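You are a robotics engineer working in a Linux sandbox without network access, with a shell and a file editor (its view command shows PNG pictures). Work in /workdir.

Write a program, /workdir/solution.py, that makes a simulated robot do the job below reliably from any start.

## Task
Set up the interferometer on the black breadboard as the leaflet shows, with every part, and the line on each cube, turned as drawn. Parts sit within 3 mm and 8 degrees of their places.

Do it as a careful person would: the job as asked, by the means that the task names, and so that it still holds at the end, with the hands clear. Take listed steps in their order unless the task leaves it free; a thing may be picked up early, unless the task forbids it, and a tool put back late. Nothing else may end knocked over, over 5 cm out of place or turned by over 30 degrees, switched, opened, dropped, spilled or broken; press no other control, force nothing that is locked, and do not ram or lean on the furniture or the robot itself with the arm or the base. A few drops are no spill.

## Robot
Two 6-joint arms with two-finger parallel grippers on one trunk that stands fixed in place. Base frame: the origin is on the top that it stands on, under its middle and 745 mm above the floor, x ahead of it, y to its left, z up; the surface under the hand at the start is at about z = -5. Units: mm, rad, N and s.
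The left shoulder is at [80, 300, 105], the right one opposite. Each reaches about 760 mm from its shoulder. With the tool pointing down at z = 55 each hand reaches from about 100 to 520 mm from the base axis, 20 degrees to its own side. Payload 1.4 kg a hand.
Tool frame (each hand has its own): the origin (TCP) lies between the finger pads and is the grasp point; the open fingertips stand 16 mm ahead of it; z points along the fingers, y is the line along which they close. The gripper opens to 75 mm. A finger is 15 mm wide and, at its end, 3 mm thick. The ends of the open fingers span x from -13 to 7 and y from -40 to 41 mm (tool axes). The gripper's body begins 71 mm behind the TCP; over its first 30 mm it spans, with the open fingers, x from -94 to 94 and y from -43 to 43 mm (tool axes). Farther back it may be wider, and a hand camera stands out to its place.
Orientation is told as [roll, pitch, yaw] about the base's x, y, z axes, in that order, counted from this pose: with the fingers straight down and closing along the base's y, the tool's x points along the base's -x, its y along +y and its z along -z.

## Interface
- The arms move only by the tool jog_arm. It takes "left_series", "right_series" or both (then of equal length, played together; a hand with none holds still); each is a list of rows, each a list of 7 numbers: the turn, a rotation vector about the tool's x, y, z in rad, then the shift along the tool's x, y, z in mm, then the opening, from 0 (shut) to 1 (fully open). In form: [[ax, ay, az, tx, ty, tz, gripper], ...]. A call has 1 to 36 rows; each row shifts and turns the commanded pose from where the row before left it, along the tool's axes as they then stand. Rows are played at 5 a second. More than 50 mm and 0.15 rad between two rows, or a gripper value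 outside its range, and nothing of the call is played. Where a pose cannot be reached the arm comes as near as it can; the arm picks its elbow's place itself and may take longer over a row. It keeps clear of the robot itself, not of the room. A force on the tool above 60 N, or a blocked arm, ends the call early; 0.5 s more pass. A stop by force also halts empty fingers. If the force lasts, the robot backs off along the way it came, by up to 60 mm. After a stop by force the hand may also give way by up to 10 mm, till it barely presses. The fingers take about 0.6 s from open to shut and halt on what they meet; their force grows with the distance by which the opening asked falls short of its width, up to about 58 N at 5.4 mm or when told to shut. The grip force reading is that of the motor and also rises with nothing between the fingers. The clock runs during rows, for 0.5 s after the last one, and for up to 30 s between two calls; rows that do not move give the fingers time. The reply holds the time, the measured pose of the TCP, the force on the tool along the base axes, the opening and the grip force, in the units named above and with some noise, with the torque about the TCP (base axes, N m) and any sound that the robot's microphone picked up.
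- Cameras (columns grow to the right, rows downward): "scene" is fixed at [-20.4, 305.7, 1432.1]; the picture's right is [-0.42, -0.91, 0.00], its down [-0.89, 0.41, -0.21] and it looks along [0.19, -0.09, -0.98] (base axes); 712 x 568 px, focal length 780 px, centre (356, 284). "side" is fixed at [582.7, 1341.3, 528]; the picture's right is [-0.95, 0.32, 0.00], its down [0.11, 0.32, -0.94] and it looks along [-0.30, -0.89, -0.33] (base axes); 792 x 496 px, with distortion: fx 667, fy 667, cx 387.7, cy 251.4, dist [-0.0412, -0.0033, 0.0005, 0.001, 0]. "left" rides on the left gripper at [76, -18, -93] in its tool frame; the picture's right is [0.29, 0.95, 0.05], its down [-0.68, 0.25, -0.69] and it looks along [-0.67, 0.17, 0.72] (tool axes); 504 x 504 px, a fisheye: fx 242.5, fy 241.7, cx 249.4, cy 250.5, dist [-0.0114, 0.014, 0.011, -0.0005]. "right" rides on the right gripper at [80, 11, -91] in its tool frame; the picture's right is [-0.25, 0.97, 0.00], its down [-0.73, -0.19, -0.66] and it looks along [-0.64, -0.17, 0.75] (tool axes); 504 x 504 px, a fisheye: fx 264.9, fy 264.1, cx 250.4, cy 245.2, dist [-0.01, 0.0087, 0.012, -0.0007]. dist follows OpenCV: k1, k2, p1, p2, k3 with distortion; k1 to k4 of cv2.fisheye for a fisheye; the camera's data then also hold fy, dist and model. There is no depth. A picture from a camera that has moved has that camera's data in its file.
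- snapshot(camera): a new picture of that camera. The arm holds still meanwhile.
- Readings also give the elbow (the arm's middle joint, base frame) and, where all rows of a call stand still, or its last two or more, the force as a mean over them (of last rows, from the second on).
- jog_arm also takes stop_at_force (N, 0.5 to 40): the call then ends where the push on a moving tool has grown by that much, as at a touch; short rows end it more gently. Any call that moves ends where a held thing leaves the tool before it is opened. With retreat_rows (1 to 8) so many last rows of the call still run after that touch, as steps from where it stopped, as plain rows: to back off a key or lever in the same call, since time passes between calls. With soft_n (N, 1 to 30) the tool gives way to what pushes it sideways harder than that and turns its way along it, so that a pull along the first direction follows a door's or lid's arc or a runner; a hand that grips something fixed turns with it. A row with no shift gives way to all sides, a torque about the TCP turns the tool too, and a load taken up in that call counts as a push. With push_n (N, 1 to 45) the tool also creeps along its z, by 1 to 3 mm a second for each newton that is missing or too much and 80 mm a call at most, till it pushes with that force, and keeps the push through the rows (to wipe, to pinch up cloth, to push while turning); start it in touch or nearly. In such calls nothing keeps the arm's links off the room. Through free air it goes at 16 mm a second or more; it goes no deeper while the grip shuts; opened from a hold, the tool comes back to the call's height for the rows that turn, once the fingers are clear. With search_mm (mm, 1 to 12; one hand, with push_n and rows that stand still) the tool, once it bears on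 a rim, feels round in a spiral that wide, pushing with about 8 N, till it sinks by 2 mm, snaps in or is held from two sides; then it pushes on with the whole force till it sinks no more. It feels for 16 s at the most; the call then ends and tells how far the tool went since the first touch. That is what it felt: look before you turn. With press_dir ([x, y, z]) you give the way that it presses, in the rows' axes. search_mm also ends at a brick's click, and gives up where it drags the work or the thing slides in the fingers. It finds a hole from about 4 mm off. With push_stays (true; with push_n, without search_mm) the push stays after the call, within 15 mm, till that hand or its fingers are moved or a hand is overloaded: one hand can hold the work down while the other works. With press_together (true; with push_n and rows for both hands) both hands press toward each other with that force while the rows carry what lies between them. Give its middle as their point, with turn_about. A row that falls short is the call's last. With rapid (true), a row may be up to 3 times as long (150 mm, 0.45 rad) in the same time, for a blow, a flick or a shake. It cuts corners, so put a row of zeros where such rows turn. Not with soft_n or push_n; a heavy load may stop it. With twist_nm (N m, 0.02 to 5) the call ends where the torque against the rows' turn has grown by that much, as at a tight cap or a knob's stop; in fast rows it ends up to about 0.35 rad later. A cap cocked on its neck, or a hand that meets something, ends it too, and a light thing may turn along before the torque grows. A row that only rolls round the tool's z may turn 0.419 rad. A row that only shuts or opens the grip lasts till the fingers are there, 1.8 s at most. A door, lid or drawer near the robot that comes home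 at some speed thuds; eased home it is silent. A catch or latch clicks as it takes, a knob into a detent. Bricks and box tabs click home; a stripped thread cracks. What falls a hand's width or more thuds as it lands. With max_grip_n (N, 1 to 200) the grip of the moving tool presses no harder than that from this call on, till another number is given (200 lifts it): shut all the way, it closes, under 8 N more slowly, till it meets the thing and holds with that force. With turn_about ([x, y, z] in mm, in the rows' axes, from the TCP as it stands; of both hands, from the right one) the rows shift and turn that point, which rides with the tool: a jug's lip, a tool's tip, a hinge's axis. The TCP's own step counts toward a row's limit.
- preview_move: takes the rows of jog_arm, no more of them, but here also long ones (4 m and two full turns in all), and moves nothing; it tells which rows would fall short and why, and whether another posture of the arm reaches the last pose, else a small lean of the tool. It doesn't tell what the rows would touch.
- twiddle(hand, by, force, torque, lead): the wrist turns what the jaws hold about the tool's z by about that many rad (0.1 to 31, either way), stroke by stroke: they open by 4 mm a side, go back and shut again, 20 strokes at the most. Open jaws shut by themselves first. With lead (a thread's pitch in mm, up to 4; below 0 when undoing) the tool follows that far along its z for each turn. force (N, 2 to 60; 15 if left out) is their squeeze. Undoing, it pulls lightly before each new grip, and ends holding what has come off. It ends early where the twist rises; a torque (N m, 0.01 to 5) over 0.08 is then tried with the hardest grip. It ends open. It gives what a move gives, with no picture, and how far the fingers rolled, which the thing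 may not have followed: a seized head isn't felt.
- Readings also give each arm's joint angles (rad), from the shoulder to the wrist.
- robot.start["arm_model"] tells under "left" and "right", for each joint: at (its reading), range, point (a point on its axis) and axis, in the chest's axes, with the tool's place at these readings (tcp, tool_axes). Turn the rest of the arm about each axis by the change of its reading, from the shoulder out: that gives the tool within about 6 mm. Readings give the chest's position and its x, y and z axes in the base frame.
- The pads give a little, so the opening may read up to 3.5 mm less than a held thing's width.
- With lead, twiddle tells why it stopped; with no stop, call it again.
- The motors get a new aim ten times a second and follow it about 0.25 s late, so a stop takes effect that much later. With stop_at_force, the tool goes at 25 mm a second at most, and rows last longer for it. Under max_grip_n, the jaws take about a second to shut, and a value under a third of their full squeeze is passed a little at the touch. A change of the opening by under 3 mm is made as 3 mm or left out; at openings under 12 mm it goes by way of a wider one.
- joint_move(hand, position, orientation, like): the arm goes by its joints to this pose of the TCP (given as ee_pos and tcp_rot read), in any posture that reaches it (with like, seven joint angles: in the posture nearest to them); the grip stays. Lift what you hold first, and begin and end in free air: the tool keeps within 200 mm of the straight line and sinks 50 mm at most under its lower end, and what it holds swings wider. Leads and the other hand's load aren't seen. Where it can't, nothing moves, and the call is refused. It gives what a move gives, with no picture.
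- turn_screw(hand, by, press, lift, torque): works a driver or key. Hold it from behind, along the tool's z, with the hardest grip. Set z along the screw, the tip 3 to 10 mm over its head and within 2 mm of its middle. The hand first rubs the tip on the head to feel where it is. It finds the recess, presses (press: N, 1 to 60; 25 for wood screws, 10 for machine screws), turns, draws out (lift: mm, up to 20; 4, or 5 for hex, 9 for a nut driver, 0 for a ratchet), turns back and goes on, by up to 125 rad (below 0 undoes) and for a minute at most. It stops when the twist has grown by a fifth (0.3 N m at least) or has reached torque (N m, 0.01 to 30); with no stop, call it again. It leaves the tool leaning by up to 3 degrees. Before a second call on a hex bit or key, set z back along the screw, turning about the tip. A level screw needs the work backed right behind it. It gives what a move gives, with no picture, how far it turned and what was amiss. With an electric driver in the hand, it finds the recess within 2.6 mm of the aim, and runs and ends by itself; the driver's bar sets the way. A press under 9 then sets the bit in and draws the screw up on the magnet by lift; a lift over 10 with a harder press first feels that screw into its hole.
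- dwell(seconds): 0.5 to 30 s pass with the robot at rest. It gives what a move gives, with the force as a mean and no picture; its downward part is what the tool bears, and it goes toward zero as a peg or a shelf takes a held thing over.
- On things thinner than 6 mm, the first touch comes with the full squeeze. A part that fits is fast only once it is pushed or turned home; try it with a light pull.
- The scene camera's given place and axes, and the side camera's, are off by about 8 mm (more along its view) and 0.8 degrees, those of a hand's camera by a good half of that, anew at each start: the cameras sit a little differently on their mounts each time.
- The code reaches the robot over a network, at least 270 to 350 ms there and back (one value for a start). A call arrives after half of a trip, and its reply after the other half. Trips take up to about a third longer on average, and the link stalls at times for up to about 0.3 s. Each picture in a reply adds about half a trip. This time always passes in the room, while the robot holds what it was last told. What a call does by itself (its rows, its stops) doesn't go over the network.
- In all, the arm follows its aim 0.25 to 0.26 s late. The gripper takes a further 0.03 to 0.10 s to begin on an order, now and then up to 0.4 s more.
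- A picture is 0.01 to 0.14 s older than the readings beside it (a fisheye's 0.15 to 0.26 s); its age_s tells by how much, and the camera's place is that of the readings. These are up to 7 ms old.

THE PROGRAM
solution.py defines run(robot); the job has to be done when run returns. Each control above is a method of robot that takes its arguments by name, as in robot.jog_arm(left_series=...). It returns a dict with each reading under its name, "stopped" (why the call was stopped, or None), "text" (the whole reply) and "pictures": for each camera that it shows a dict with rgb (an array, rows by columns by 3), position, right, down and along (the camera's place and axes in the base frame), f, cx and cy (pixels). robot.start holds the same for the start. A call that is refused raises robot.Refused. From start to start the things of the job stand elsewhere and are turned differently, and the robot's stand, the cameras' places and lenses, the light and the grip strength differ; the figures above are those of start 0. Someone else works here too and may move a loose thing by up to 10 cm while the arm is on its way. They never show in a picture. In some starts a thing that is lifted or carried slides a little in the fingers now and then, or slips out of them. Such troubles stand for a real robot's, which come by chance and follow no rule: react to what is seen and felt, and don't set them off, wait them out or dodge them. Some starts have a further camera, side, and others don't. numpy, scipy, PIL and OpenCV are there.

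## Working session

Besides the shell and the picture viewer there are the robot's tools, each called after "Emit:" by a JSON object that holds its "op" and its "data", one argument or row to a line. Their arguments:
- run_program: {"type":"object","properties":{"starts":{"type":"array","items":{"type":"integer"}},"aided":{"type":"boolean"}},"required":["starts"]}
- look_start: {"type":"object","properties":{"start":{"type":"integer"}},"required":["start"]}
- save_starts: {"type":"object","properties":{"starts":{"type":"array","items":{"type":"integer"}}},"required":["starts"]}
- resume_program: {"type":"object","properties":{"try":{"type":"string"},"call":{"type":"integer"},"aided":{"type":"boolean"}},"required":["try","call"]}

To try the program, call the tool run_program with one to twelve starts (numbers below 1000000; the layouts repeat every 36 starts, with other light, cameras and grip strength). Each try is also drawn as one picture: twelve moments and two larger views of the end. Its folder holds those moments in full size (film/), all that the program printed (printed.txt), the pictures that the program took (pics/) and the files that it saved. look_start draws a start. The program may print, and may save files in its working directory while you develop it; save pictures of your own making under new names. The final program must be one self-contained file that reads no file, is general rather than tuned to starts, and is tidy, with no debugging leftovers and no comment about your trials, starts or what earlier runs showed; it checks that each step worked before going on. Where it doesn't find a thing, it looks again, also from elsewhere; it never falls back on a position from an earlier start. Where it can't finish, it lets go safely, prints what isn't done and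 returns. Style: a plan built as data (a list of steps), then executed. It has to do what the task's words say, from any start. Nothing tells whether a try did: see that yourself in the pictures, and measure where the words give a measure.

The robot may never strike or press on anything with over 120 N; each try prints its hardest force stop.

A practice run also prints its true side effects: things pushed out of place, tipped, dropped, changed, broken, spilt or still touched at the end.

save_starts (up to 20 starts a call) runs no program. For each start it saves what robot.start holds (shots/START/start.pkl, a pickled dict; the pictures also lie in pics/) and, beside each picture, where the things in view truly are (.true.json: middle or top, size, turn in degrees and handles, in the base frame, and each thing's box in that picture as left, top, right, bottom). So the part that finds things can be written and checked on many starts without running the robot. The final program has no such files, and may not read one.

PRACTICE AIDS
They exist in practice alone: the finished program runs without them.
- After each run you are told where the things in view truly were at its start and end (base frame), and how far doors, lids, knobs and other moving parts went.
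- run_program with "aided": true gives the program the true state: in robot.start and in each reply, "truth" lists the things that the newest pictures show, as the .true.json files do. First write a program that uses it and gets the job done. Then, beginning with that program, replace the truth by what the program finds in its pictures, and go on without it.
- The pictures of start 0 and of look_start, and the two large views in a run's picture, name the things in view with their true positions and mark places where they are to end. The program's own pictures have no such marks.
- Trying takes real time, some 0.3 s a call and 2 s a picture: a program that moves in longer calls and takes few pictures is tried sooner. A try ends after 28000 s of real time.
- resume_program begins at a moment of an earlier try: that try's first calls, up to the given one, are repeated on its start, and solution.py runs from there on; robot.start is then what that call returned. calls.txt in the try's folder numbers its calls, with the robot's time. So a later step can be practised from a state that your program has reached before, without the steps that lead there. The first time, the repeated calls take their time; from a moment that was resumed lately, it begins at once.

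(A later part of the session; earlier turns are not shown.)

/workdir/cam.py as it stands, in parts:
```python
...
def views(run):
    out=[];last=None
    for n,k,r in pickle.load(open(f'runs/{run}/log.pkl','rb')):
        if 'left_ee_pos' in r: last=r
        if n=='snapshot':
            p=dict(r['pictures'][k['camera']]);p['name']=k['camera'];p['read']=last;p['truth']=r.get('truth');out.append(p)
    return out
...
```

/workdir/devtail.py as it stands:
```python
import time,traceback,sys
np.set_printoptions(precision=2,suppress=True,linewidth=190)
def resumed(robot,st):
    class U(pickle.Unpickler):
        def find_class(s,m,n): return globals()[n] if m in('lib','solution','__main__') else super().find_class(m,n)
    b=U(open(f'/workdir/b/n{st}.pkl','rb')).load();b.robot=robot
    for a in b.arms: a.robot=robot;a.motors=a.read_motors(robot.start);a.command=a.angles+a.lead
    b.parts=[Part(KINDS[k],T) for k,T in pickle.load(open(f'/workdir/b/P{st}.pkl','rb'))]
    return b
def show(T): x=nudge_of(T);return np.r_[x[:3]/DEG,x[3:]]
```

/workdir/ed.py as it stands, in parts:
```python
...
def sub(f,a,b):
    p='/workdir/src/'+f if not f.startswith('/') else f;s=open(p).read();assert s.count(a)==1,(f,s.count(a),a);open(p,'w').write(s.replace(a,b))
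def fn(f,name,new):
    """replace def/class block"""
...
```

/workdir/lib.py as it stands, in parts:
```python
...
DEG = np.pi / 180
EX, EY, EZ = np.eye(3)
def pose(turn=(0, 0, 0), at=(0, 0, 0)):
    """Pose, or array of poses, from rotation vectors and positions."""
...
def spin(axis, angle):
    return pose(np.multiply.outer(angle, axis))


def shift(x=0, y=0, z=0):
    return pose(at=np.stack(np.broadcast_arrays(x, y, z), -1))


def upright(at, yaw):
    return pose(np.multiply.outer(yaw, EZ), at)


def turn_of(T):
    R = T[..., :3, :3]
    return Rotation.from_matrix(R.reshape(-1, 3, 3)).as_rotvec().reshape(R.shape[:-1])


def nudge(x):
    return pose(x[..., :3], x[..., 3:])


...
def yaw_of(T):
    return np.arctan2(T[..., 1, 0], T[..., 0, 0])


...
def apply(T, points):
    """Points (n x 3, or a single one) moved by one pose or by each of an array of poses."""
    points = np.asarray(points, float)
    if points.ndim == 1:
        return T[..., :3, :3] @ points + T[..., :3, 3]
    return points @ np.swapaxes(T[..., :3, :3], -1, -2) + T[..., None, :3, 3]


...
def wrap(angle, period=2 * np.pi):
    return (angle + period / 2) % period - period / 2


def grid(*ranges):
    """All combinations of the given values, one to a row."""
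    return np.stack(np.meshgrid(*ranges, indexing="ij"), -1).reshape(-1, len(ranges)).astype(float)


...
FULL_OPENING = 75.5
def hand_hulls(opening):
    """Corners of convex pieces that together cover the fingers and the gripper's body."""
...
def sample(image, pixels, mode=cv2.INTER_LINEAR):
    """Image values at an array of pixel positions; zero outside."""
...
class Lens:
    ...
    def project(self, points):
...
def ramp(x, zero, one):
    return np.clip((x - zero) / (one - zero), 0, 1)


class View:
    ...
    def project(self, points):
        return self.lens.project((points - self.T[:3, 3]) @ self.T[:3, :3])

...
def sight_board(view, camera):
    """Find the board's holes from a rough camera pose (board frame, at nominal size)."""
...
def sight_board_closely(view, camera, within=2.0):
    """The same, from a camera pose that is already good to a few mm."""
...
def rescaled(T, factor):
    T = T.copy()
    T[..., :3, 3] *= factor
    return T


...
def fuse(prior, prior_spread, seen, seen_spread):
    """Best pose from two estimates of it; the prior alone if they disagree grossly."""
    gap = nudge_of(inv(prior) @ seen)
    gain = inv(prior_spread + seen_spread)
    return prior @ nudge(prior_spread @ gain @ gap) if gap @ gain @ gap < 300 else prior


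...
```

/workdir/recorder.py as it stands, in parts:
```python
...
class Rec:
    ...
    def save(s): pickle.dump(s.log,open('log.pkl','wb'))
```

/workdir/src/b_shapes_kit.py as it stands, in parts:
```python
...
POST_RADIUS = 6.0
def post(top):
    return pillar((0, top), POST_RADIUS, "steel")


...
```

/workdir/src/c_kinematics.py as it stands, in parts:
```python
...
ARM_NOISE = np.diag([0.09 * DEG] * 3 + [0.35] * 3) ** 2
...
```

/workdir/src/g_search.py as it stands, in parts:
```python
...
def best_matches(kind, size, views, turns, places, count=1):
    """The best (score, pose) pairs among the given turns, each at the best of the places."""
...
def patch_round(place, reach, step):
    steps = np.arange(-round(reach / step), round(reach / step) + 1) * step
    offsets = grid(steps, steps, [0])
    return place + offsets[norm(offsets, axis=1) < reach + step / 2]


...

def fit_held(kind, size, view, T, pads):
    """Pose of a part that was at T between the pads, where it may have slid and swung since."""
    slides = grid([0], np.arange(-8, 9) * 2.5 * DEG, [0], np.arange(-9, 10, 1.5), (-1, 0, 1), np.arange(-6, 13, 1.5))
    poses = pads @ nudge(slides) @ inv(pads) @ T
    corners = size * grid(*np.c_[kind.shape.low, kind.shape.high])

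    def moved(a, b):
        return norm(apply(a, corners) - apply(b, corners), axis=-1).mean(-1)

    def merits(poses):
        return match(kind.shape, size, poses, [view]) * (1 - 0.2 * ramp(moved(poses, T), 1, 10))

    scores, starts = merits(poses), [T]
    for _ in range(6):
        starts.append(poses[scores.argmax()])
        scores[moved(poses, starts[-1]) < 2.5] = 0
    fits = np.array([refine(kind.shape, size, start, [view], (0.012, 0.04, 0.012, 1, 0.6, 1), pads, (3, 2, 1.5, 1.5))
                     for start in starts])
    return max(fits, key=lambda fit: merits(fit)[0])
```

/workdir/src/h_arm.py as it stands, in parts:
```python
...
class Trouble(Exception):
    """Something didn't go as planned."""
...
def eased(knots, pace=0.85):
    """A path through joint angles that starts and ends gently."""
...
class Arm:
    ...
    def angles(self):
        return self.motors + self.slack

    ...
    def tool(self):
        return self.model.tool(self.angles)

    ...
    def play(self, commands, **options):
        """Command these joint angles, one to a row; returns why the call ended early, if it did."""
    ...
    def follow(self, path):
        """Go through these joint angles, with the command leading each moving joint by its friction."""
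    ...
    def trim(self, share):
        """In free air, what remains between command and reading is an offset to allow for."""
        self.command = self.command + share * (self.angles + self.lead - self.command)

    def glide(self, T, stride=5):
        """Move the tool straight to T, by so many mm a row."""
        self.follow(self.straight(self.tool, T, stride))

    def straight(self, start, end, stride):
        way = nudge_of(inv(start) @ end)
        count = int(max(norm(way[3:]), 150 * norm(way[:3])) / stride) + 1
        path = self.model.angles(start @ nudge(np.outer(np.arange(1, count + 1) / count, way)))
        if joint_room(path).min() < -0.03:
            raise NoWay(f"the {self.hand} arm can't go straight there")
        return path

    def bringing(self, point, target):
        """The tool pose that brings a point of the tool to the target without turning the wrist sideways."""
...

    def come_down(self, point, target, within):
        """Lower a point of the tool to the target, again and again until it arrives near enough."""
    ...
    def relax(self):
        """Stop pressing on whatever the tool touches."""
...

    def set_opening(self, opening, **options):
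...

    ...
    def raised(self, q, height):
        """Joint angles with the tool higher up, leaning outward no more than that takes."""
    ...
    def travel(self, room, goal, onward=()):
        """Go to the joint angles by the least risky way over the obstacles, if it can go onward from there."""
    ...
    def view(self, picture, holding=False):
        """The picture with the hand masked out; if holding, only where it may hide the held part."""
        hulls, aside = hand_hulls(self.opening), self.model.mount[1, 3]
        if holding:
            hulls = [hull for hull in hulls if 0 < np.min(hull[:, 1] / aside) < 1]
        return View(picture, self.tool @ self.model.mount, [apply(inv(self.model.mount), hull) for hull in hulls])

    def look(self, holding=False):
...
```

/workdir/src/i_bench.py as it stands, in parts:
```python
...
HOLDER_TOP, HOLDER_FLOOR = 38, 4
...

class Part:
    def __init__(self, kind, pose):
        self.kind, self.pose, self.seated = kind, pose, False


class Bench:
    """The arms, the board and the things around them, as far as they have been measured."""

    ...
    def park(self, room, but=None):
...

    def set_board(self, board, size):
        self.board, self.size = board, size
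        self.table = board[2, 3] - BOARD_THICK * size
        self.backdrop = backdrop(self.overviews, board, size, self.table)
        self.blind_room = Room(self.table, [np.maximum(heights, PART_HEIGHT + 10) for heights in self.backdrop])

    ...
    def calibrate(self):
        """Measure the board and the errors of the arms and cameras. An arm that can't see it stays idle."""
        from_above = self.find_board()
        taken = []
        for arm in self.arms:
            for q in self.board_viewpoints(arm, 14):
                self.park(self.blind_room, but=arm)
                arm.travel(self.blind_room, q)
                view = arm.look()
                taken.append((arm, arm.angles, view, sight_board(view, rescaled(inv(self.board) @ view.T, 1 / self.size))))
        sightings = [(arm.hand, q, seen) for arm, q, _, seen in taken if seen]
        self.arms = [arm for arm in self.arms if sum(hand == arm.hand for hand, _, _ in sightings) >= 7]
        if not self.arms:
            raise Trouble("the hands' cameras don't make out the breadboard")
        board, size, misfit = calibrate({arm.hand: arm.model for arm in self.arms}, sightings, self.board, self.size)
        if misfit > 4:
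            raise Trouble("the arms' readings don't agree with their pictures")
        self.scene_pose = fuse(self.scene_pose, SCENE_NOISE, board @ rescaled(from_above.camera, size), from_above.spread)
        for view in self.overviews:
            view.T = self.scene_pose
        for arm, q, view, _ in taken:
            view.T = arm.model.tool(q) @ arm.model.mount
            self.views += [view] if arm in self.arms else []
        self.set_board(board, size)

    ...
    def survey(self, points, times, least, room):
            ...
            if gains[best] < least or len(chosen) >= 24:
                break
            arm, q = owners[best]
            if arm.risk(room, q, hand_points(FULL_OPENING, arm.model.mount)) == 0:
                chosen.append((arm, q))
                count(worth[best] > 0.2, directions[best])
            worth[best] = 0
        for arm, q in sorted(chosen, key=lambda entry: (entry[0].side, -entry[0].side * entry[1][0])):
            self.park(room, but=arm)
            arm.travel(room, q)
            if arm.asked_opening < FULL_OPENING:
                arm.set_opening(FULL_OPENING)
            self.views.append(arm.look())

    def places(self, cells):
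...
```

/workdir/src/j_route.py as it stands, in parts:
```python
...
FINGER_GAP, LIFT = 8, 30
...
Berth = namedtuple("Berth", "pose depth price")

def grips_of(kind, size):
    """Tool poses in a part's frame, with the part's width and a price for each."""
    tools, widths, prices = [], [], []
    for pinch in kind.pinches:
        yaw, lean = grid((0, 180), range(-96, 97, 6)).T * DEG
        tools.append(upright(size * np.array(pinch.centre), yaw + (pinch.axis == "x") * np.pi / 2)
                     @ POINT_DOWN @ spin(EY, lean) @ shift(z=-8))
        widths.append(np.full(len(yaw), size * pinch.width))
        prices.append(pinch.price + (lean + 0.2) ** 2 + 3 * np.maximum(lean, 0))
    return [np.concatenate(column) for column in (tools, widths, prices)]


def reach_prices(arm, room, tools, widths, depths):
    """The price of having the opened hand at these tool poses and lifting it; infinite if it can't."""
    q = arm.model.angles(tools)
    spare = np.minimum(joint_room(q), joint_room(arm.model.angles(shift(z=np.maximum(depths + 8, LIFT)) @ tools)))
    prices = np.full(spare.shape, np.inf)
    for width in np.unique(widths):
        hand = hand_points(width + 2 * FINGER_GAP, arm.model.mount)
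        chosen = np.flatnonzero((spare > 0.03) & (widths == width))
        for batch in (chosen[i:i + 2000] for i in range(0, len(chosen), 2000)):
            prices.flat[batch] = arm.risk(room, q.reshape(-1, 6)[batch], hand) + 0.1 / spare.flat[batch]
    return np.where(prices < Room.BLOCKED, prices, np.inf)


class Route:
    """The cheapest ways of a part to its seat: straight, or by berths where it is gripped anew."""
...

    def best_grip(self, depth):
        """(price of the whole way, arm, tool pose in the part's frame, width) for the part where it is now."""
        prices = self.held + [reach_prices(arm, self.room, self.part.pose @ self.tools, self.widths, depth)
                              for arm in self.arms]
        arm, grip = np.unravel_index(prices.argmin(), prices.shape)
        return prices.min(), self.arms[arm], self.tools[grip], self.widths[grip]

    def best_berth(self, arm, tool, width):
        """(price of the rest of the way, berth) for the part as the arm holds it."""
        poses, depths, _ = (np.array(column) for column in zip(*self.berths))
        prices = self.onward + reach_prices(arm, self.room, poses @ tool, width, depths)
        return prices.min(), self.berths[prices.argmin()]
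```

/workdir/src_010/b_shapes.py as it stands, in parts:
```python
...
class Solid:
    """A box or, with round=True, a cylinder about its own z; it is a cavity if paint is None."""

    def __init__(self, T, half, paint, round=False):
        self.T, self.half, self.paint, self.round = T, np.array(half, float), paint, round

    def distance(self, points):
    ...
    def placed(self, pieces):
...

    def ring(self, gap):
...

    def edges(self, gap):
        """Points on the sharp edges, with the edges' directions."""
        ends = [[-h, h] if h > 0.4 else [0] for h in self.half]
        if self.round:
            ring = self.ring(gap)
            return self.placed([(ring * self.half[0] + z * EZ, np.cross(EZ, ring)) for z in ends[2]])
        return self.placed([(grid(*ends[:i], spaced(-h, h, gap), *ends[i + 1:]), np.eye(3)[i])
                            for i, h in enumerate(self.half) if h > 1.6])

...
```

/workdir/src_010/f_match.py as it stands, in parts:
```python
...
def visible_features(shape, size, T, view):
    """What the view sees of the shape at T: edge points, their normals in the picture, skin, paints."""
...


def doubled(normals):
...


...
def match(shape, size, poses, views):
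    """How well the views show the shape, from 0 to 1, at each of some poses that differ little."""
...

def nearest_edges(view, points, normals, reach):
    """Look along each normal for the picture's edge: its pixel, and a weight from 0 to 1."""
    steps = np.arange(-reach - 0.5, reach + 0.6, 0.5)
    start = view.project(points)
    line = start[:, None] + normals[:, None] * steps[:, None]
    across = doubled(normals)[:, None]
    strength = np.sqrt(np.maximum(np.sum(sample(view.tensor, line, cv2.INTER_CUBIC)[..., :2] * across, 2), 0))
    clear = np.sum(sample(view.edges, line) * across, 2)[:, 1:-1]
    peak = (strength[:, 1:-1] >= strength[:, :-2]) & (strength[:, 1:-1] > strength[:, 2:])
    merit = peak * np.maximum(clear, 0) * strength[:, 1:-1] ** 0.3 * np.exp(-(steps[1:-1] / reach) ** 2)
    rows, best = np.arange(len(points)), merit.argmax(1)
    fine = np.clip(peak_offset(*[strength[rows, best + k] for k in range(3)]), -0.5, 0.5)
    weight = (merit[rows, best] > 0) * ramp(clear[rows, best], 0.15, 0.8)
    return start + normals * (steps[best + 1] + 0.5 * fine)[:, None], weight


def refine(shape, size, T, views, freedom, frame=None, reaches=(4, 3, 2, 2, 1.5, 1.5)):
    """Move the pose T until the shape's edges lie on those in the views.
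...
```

View /workdir/v/a.png

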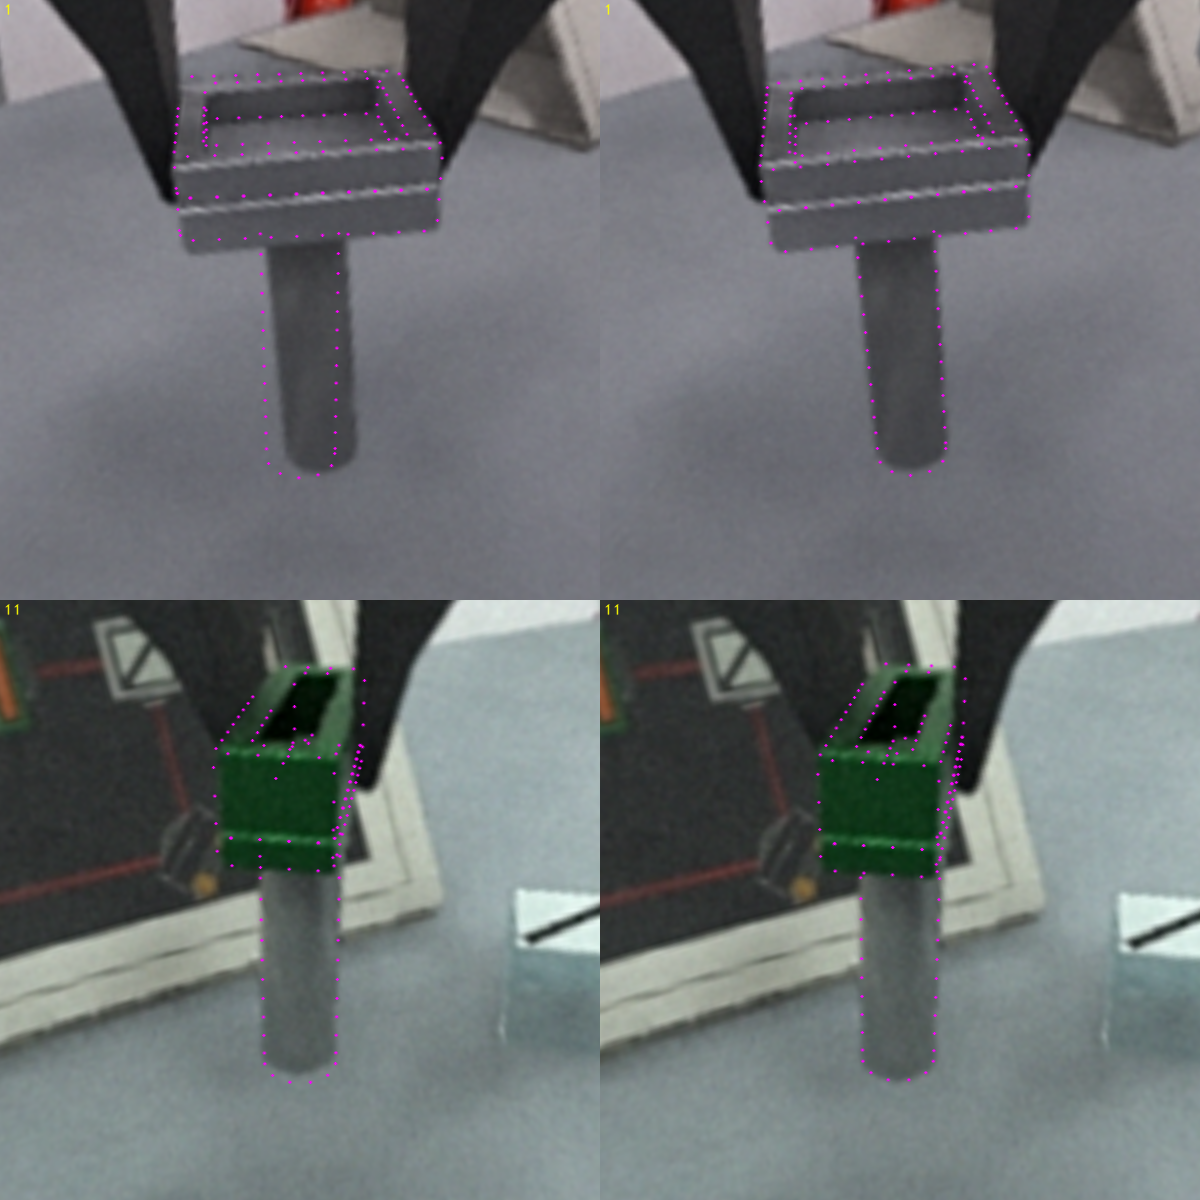

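```bash
cd /workdir
python3 - <<'EOF'
from ed import *
sub('b_shapes.py','''    def __init__(self, T, half, paint, round=False):
        self.T, self.half, self.paint, self.round = T, np.array(half, float), paint, round
''','''    def __init__(self, T, half, paint, round=False, detail=1):
        self.T, self.half, self.paint, self.round, self.detail = T, np.array(half, float), paint, round, detail
''')
sub('b_shapes.py','''            ring = self.ring(gap)
            return self.placed([(ring * self.half[0] + z * EZ, np.cross''','''            ring = self.ring(gap / self.detail)
            return self.placed([(ring * self.half[0] + z * EZ, np.cross''')
fn('b_shapes.py','pillar','''
def pillar(z, radius, paint, detail=1):
    return Solid(shift(z=np.mean(z)), [radius, radius, np.ptp(z) / 2], paint, round=True, detail=detail)
''')
sub('b_shapes_kit.py','return pillar((0, top), POST_RADIUS, "steel")','return pillar((0, top), POST_RADIUS, "steel", detail=3)')
sub('h_arm.py','''        hulls, aside = hand_hulls(self.opening), self.model.mount[1, 3]
        if holding:
            hulls = [hull for hull in hulls if 0 < np.min(hull[:, 1] / aside) < 1]
''','''        hulls = [] if holding else hand_hulls(self.opening)
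''')
sub('h_arm.py','The picture with the hand masked out; if holding, only where it may hide the held part.','The picture with the hand masked out, unless it is of a part between the fingers.')
fn('g_search.py','fit_held','''
def fit_held(kind, size, view, T, pads):
    """Pose of a part that was at T between the pads, where it may have slid and swung since."""
    slides = grid(np.array([-2, 0, 2]) * DEG, np.arange(-8, 9) * 2.5 * DEG, [0],
                  np.arange(-9, 10, 1.5), (-1, 0, 1), np.arange(-6, 13, 1.5))
    poses = pads @ nudge(slides) @ inv(pads) @ T
    corners = size * grid(*np.c_[kind.shape.low, kind.shape.high])

    def moved(a, b):
        return norm(apply(a, corners) - apply(b, corners), axis=-1).mean(-1)

    def merits(poses):
        return match(kind.shape, size, poses, [view]) * (1 - 0.15 * ramp(moved(poses, T), 1, 10))

    scores, starts = merits(poses), [T]
    for _ in range(6):
        starts.append(poses[scores.argmax()])
        scores[moved(poses, starts[-1]) < 2.5] = 0
    fits = [refine(kind.shape, size, start, [view], (0.05, 0.05, 0.04, 1.5, 1, 1.5), pads) for start in starts]
    return max(fits, key=lambda fit: merits(fit)[0])
''')
fn('i_bench.py','Part','''
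class Part:
    """One of the parts: where it is, and how deep it stands in something there."""

    def __init__(self, kind, pose, depth=0):
        self.kind, self.pose, self.depth = kind, pose, depth
''')
sub('i_bench.py','''            self.park(room, but=arm)
            arm.travel(room, q)
            if arm.asked_opening < FULL_OPENING:
                arm.set_opening(FULL_OPENING)
            self.views.append(arm.look())
''','''            if self.visit(arm, room, q):
                self.views.append(arm.look())
''')
sub('i_bench.py','''                self.park(self.blind_room, but=arm)
                arm.travel(self.blind_room, q)
                view = arm.look()
                taken.append((arm, arm.angles, view, sight_board(view, rescaled(inv(self.board) @ view.T, 1 / self.size))))
''','''                if self.visit(arm, self.blind_room, q):
                    view = arm.look()
                    taken.append((arm, arm.angles, view, sight_board(view, self.on_board(view.T))))
''')
sub('i_bench.py','''    def set_board(self''','''    def visit(self, arm, room, q):
        """Bring the open hand to these joint angles, if it has a way there."""
        self.park(room, but=arm)
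        arm.asked_opening = FULL_OPENING
        try:
            arm.travel(room, q)
        except NoWay:
            return False
        return True

    def on_board(self, T):
        return rescaled(inv(self.board) @ T, 1 / self.size)

    def drift(self, view):
        """The small motion from where the arm reckons its view to be to where the board's holes put it."""
        seen = sight_board_closely(view, self.on_board(view.T), 4)
        if not seen:
            return np.eye(4)
        return fuse(view.T, ARM_NOISE, self.board @ rescaled(seen.camera, self.size), seen.spread) @ inv(view.T)

    def set_board(self''')
open('src/k_carry.py','w').write('''# ---------------------------------------------------------------- carrying a part

GRIP_FORCE = 45
PADS = shift(z=8)


class Lost(Trouble):
    """A part is no longer where it was believed to be."""


class Carry:
    """One part is taken by one hand and put into a berth."""

    def __init__(self, bench, route, grip):
        self.bench, self.route, self.part, self.size = bench, route, route.part, bench.size
        self.arm, self.tool, self.width = grip.arm, grip.tool, grip.width
        self.name, self.shape = self.part.kind.name, self.part.kind.shape

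    @property
    def held(self):
        """The part's pose while it is in the hand."""
        return self.arm.tool @ inv(self.tool)

    def approach(self):
        """Bring the open hand over the part, and measure from there where it stands."""
        arm, part, room = self.arm, self.part, self.bench.room()
        self.bench.park(room, but=arm)
        goal = arm.model.angles(part.pose @ self.tool)
        arm.asked_opening = min(self.width + 2 * FINGER_GAP, FULL_OPENING)
        arm.travel(room, arm.raised(goal, 50), onward=[goal])
        view = arm.look()
        turns = spin(EZ, np.array([-6, 0, 6]) * DEG) @ pose(turn_of(part.pose))
        _, T = best_matches(part.kind, self.size, [view], turns, patch_round(part.pose[:3, 3], 5, 1))[0]
        T = refine(self.shape, self.size, T, [view], (0, 0, 0.1, 2, 2, 1), reaches=(3, 2, 1.5, 1.5))
        log("look", match(self.shape, self.size, T, [view]), outline_match(self.shape, self.size, T, view), inv(part.pose) @ T)
        if outline_match(self.shape, self.size, T, view) < 0.25:
            raise Lost(f"the {self.name} isn't where it stood")
        part.pose = T

    def take(self):
        arm, part = self.arm, self.part
        goal = part.pose @ self.tool
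        above = shift(z=LIFT) @ goal
        arm.follow([*arm.straight(arm.tool, above, 8), *arm.straight(above, goal, 4)])
        log("down", inv(goal) @ arm.tool)
        if norm((inv(goal) @ arm.tool)[:3, 3] / (1.5, 0.8, 1.5)) > 1:
            arm.trim(0.7)
            arm.come_down(PADS[:3, 3], (goal @ PADS)[:3, 3], 0.8)
            log("again", inv(goal) @ arm.tool)
        arm.set_opening(0, max_grip_n=GRIP_FORCE)
        log("closed", arm.opening - self.width, inv(goal) @ arm.tool)
        if not -4.5 < arm.opening - self.width < 2.5:
            raise Lost(f"the fingers didn't close on the {self.name}")
        self.tool = inv(part.pose) @ arm.tool @ shift(y=(inv(arm.tool @ PADS) @ goal @ PADS)[1, 3])
        arm.glide(shift(z=max(LIFT, part.depth + 8)) @ arm.tool)
        self.check_hold(arm.look(holding=True), 1.0)

    def check_hold(self, view, doubt):
        """Measure how the part sits in the fingers; the old measure stays unless it suits the view that much worse."""
        arm = self.arm
        if arm.opening < max(self.width - 5, 1):
            raise Lost(f"the {self.name} has slipped out")
        T = fit_held(self.part.kind, self.size, view, self.held, arm.tool @ PADS)
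        before, after = (match(self.shape, self.size, guess, [view])[0] for guess in (self.held, T))
        log("held", before, after, inv(PADS) @ inv(arm.tool) @ T @ self.tool @ PADS, (T - self.held)[:3, 3], arm.opening - self.width)
        if after > doubt * before:
            self.tool = inv(T) @ arm.tool
        arm.load = apply(inv(self.tool), self.size * np.vstack(self.shape.outlines)[::3])

    def hover(self, berth):
        """Bring the part over the berth; returns the berth's pose as the arm reckons it."""
        arm = self.arm
        goal = arm.model.angles(berth.pose @ self.tool)
        arm.travel(self.route.room, arm.model.angles(shift(z=berth.depth + 12) @ berth.pose @ self.tool), onward=[goal])
        view = arm.look(holding=True)
        self.check_hold(view, 1.12)
        return inv(self.bench.drift(view)) @ berth.pose

    def lower(self, target, height, stride=2):
        """Lower the part's foot to a height over the target; returns the height that it got to."""
        self.arm.glide(self.arm.bringing(inv(self.tool)[:3, 3], target[:3, 3] + height * EZ), stride)
        log("lower", height, (self.held - target)[:3, 3])
        return (self.held - target)[2, 3]

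    def insert(self, berth, target):
        """Lower the part into the berth, feeling for the opening if need be; tells whether it went in."""
        arm, rim = self.arm, berth.depth
        arm.glide(shift(z=rim + 11) @ target @ self.tool)
        arm.come_down(inv(self.tool)[:3, 3], target[:3, 3] + (rim + 2.5) * EZ, 0.45 if rim else 3)
        log("over", (self.held - target)[:3, 3] - rim * EZ, turn_of(self.held @ inv(target)) / DEG)
        if rim and self.lower(target, rim - 7) > rim - 3:
            down = [float(x) for x in -arm.tool[2, :3]]
            arm.play([arm.command] * 3, push_n=6, search_mm=5, press_dir=down)
            arm.command = arm.motors
            log("SEARCH", (self.held - target)[:3, 3])
            if (self.held - target)[2, 3] > rim - 3:
                return False
        target = shift(*(self.held - target)[:2, 3]) @ target
        if (self.held - target)[2, 3] > 8:
            self.lower(target, 4, 4)
        return self.lower(target, -2) < 3

    def put(self, berth):
        for _ in range(3):
            target = self.hover(berth)
            if self.insert(berth, target):
                self.part.pose, self.part.depth = berth.pose, berth.depth
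                return
            self.arm.relax()
            self.arm.glide(shift(z=berth.depth + 12 - (self.held - target)[2, 3]) @ self.arm.tool)
        raise Trouble(f"the {self.name} doesn't go in")

    def let_go(self):
        arm = self.arm
        arm.relax()
        before = arm.tool
        arm.set_opening(self.width + 2 * FINGER_GAP)
        log("opened", inv(before) @ arm.tool)
        arm.load = np.zeros((0, 3))
        arm.follow(eased(np.array([arm.raised(arm.angles, height) for height in (0, 15, 30, 45)]), 0.2))

    def check_berth(self):
        """Measure where the part has come to stand."""
        view = self.arm.look()
        view.T = self.bench.drift(view) @ view.T
        part = self.part
        turns = spin(EZ, np.arange(-12, 13, 4) * DEG) @ pose(turn_of(part.pose))
        _, T = best_matches(part.kind, self.size, [view], turns, patch_round(part.pose[:3, 3], 1 if part.depth else 5, 1))[0]
        T = refine(self.shape, self.size, T, [view], (0, 0, 0.1, 0.5, 0.5, 0.3), reaches=(3, 2, 1.5, 1.5))
        log("after", match(self.shape, self.size, T, [view]), outline_match(self.shape, self.size, T, view), inv(part.pose) @ T)
        if outline_match(self.shape, self.size, T, view) < 0.25:
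            raise Lost(f"the {self.name} isn't where it was put")
        part.pose = T


''')
s=open('src/f_match.py').read()
s=s.replace('''def nearest_edges(''','''def outline_match(shape, size, T, view):
    """How well the shape's edges alone show in the view: about 0 by chance, 1 at the most."""
    points, normals, _, _ = visible_features(shape, size, T, view)
    pixels = view.project(points)
    return np.sum(sample(view.edges, pixels) * doubled(normals)) / (sample(view.valid, pixels).sum() + 5)


def nearest_edges(''');open('src/f_match.py','w').write(s)
sub('j_route.py','''

def grips_of''','''# An arm with its tool's pose in a part's frame, the part's width there, and the price of the whole way.
Grip = namedtuple("Grip", "arm tool width price")


def grips_of''')
fn('j_route.py','best_grip','''
    def best_grips(self):
        """The grips for the part where it is now: the cheapest first, and no two nearly alike."""
        part, grips = self.part, []
        prices = self.held + [reach_prices(arm, self.room, part.pose @ self.tools, self.widths, part.depth)
                              for arm in self.arms]
        while prices.min() < np.inf:
            arm, best = np.unravel_index(prices.argmin(), prices.shape)
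            grips.append(Grip(self.arms[arm], self.tools[best], self.widths[best], prices.min()))
            prices[arm, max(best - 2, 0):best + 3] = np.inf
        return grips
''')
fn('j_route.py','best_berth','''
    def best_berths(self, arm, tool, width):
        """The berths for the part as the arm holds it, the cheapest first."""
        poses, depths, _ = (np.array(column) for column in zip(*self.berths))
        prices = np.minimum(self.onward, 500) + reach_prices(arm, self.room, poses @ tool, width, depths)
        return [self.berths[i] for i in np.argsort(prices) if prices[i] < np.inf]
''')
sub('j_route.py','np.maximum(depths + 8, LIFT)','np.maximum(depths + 12, LIFT)')
open('src/l_plan.py','w').write('''# ---------------------------------------------------------------- the job

# A part's place on the board and its turn, in degrees, in the leaflet's plan; and the part that carries it.
Step = namedtuple("Step", "name x y turn base", defaults=[None])
PLAN = [
    Step("platform", -25, -75, 0),
    Step("platform", 100, 12.5, 0),
    Step("plate holder", 37.5, 12.5, 0),
    Step("trap", 100, 75, -90),
    Step("mirror", -25, 12.5, -45),
    Step("screen", 162.5, 12.5, 0),
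    Step("mirror", 100, -75, 135),
    Step("lens", -87.5, -75, 0),
    Step("laser", -150, -75, 0),
    Step("plate", 37.5, 12.5, 0, "plate holder"),
    Step("cube", 100, 12.5, 0, "platform"),
    Step("cube", -25, -75, 0, "platform"),
]
# The heights of floor and rim of what takes a part.
SOCKETS = {None: (HOLDER_FLOOR, HOLDER_TOP), "platform": (57.3, 63), "plate holder": (50, 60.9)}


class Job:
    def __init__(self, robot):
        self.bench = Bench(robot)
        self.done = {}

    def seat(self, step):
        bench = self.bench
        T = bench.board @ upright(bench.size * np.array([step.x, step.y, 0]), step.turn * DEG)
        if step.base:
            base = self.done[Step(step.base, step.x, step.y, 0)]
            T = upright(base.pose[:3, 3], yaw_of(T) + wrap(yaw_of(base.pose) - yaw_of(T), base.kind.period))
        floor, rim = bench.size * np.array(SOCKETS[step.base])
        return Berth(T @ shift(z=floor), rim - floor, 0)

    def move_on(self, step):
        """Carry a part for this step to its seat, or to a berth on the way there."""
        bench, seat = self.bench, self.seat(step)
        routes = [Route(bench, part, seat) for part in bench.parts
                  if part.kind.name == step.name and part not in self.done.values()]
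        choices = sorted([(route, grip) for route in routes for grip in route.best_grips()], key=lambda c: c[1].price)
        for route, grip in choices:
            carry = Carry(bench, route, grip)
            log("==", step.name, grip.arm.hand, grip.price, grip.width, np.arctan2(grip.tool[2, 0], -grip.tool[2, 2]) / DEG, route.part.pose[:3, 3])
            try:
                carry.approach()
                break
            except NoWay:
                log("no way")
                continue
        else:
            raise Trouble(f"no hand can get at the {step.name}")
        try:
            carry.take()
            berth = route.best_berths(carry.arm, carry.tool, carry.width)[0]
            log("berth", berth.price, berth.depth)
            carry.put(berth)
        finally:
            carry.let_go()
        carry.check_berth()
        if berth.price == 0:
            self.done[step] = route.part


''')
EOF
cat >> devtail.py <<'EOF'
ROB=[None]
def log(*a):
    def f(x):
        if isinstance(x,str): return x
        x=np.asarray(x,float)
        if x.shape==(4,4): x=show(x)
        return '['+' '.join(f'{v:.1f}' for v in x)+']' if x.size>1 else f'{x.item():.2f}'
    print(len(ROB[0].log)-1,*map(f,a))
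EOF
cat > e9.py <<'EOF'
def run(robot):
    ROB[0]=robot=Rec(robot)
    try:
        j=Job.__new__(Job);j.done={};j.bench=b=resumed(robot,0)
        for p in b.parts: p.depth={'screen':24,'plate':11}.get(p.kind.name,0)
        for step in PLAN:
            for i in range(3):
                if step in j.done: break
                try: j.move_on(step)
                except Trouble as e: log('TROUBLE',str(e))
        b.park(b.room())
    except Exception: print(traceback.format_exc())
    robot.save()
EOF
./build.sh devtail.py e9.py
```

```text
(no output)
```

Emit:
{"op": "resume_program", "data": {
  "try": "010_start0",
  "call": 110,
  "aided": true
}}

```text
start 0: the program ran to its end; ended at 928 s after 305 calls; force stops 0; side effects: none; picture: runs/015_start0/film.png
truly, at the start (base frame, mm): diode laser middle [268.0, 536.0, 36.0], turned 94.0 degrees; expander lens middle [470.0, 130.0, 37.0], turned -161.0 degrees; cube platform middle [497.0, -151.0, 26.0], turned 132.0 degrees; cube platform middle [284.0, -136.0, 26.0], turned -161.0 degrees; steering mirror middle [167.0, 180.0, 37.0], turned 60.0 degrees; steering mirror middle [306.0, -189.0, 37.0], turned -80.0 degrees; phase plate holder middle [492.0, 46.0, 25.0], turned -45.0 degrees; fringe screen middle [388.0, 422.0, 44.0], turned 23.0 degrees; beam trap middle [453.0, 194.0, 36.0], turned 28.0 degrees; beam splitter cube middle [487.0, -21.0, 7.0], turned 43.0 degrees; beam splitter cube middle [78.0, -156.0, 7.0], turned -151.0 degrees; phase plate middle [474.0, 304.0, 22.0], turned -128.0 degrees; objective cell middle [400.0, -350.0, 4.0], turned -133.0 degrees; phase plate stand middle [474.0, 304.0, 3.0], turned 52.0 degrees; target cell middle [313.0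, -263.0, 4.0], turned -77.0 degrees; post stand middle [388.0, 422.0, 9.0], turned -83.0 degrees
truly, at the end (base frame, mm): diode laser middle [262.0, 322.0, 52.0], turned -96.0 degrees; expander lens middle [257.0, 263.0, 53.0], turned 176.0 degrees; cube platform middle [259.0, 220.0, 38.0], turned -95.0 degrees; cube platform middle [345.0, 101.0, 20.0], turned 155.0 degrees; steering mirror middle [338.0, 198.0, 53.0], turned -49.0 degrees; steering mirror middle [241.0, 82.0, 53.0], turned 130.0 degrees; phase plate holder middle [332.0, 137.0, 41.0], turned -5.0 degrees; fringe screen middle [322.0, 17.0, 56.0], turned -5.0 degrees; beam trap middle [386.0, 73.0, 52.0], turned -95.0 degrees; beam splitter cube middle [487.0, -21.0, 7.0], turned 43.0 degrees; beam splitter cube middle [78.0, -156.0, 7.0], turned -151.0 degrees; phase plate middle [332.0, 137.0, 81.0], turned 175.0 degrees; post stand middle [334.0, -64.0, 9.0], turned -76.0 degrees; phase plate stand middle [473.0, 304.0, 3.0], turned 52.0 degrees; post stand middle [388.0, 422.0, 9.0], turned -83.0 degrees; leaflet middle [651.0, 171.0, 130.0], turned -96.0 degrees
] [1.9 2.7 -0.3] -0.46
231 over [0.3 0.3 -1.0] [0.9 0.8 -0.3]
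232 lower 25.55 [0.3 0.9 25.0]
233 lower 4.00 [-0.1 0.1 5.2]
234 lower -2.00 [0.1 0.2 -1.0]
236 opened [-0.0 0.0 -0.0 -0.0 0.0 -0.0]
238 after 0.54 0.49 [0.0 0.0 -0.1 -0.3 -0.0 -0.0]
238 == lens left 1.34 9.57 -18.00 [470.2 130.7 -0.9]
241 look 0.81 0.78 [0.0 0.0 -0.9 -0.1 -0.1 -0.3]
242 down [0.2 -0.3 0.0 -0.8 -0.5 -1.0]
243 again [0.2 -0.2 0.0 0.5 0.1 0.4]
244 closed -0.77 [0.2 -0.2 0.0 0.7 0.1 0.9]
246 held 0.63 0.73 [0.3 -0.1 -0.5 0.2 -0.1 1.3] [0.5 -0.4 -1.3] -0.77
246 berth 0.00 32.55
249 held 0.51 0.59 [1.0 -0.0 -0.3 0.2 -0.0 0.0] [-0.3 -1.3 -0.1] -0.77
252 over [-0.2 -0.1 2.9] [-0.2 0.8 0.3]
253 lower 25.55 [0.6 0.2 24.9]
254 lower 4.00 [0.2 -0.0 3.2]
255 lower -2.00 [0.2 -0.0 -1.0]
257 opened [0.0 0.0 -0.0 0.0 0.0 -0.0]
259 after 0.43 0.38 [0.0 0.0 -0.1 0.1 1.2 -0.0]
259 == laser left 1.59 24.89 -6.00 [266.5 533.9 -0.9]
262 look 0.67 0.72 [0.0 0.0 1.3 0.5 0.1 -0.4]
263 down [0.0 -0.0 -0.3 -0.6 -0.3 0.6]
264 closed -0.39 [-0.1 0.0 -0.3 -0.5 -0.1 1.4]
266 held 0.64 0.69 [-0.3 -1.0 -0.3 0.6 -0.5 -0.8] [0.1 0.4 0.7] -0.39
266 berth 0.00 32.55
269 held 0.58 0.58 [0.1 0.6 0.3 -0.9 0.2 1.3] [0.1 -0.3 -1.2] -0.39
278 over [0.4 1.0 4.1] [0.1 0.3 -0.1]
279 lower 25.55 [-0.4 -1.1 25.6]
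280 lower 4.00 [-0.4 0.4 1.9]
281 lower -2.00 [-0.2 0.1 0.4]
283 opened [-0.0 0.2 0.0 -0.2 0.1 -0.1]
285 after 0.50 0.51 [0.0 0.0 -0.8 -0.1 0.1 0.0]
285 == plate left 2.63 5.74 -18.00 [472.9 304.4 3.9]
288 look 0.64 0.64 [0.0 0.0 -1.4 -0.1 -3.3 -0.3]
289 down [0.3 -0.1 -0.2 -0.0 -0.5 -2.4]
290 again [0.4 -0.2 -0.4 0.4 -0.0 0.8]
291 closed -0.84 [0.4 -0.2 -0.5 1.0 0.2 1.8]
293 held 0.53 0.68 [0.5 1.4 -1.7 1.7 0.1 1.3] [-0.9 -1.9 -1.8] -0.84
293 berth 0.00 10.43
296 held 0.73 0.71 [0.2 1.1 0.2 0.2 -0.1 0.2] [-0.8 -0.1 -0.3] -0.84
298 over [-0.2 0.1 1.8] [0.2 0.2 -0.1]
299 lower 3.43 [-0.6 0.4 9.0]
300 SEARCH [1.2 0.7 -0.9]
301 lower -2.00 [-0.0 0.0 -1.3]
303 opened [0.0 -0.0 -0.0 -0.1 -0.0 0.0]
305 after 0.62 0.69 [0.0 0.0 -1.6 -0.8 -0.8 -0.0]
Traceback (most recent call last):
  File "solution.py", line 1704, in run
    try: j.move_on(step)
         ~~~~~~~~~^^^^^^
  File "solution.py", line 1642, in move_on
    bench, seat = self.bench, self.seat(step)
                              ~~~~~~~~~^^^^^^
  File "solution.py", line 1635, in seat
    base = self.done[Step(step.base, step.x, step.y, 0)]
           ~~~~~~~~~^^^^^^^^^^^^^^^^^^^^^^^^^^^^^^^^^^^^
KeyError: Step(name='platform', x=100, y=12.5, turn=0, base=None)
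```

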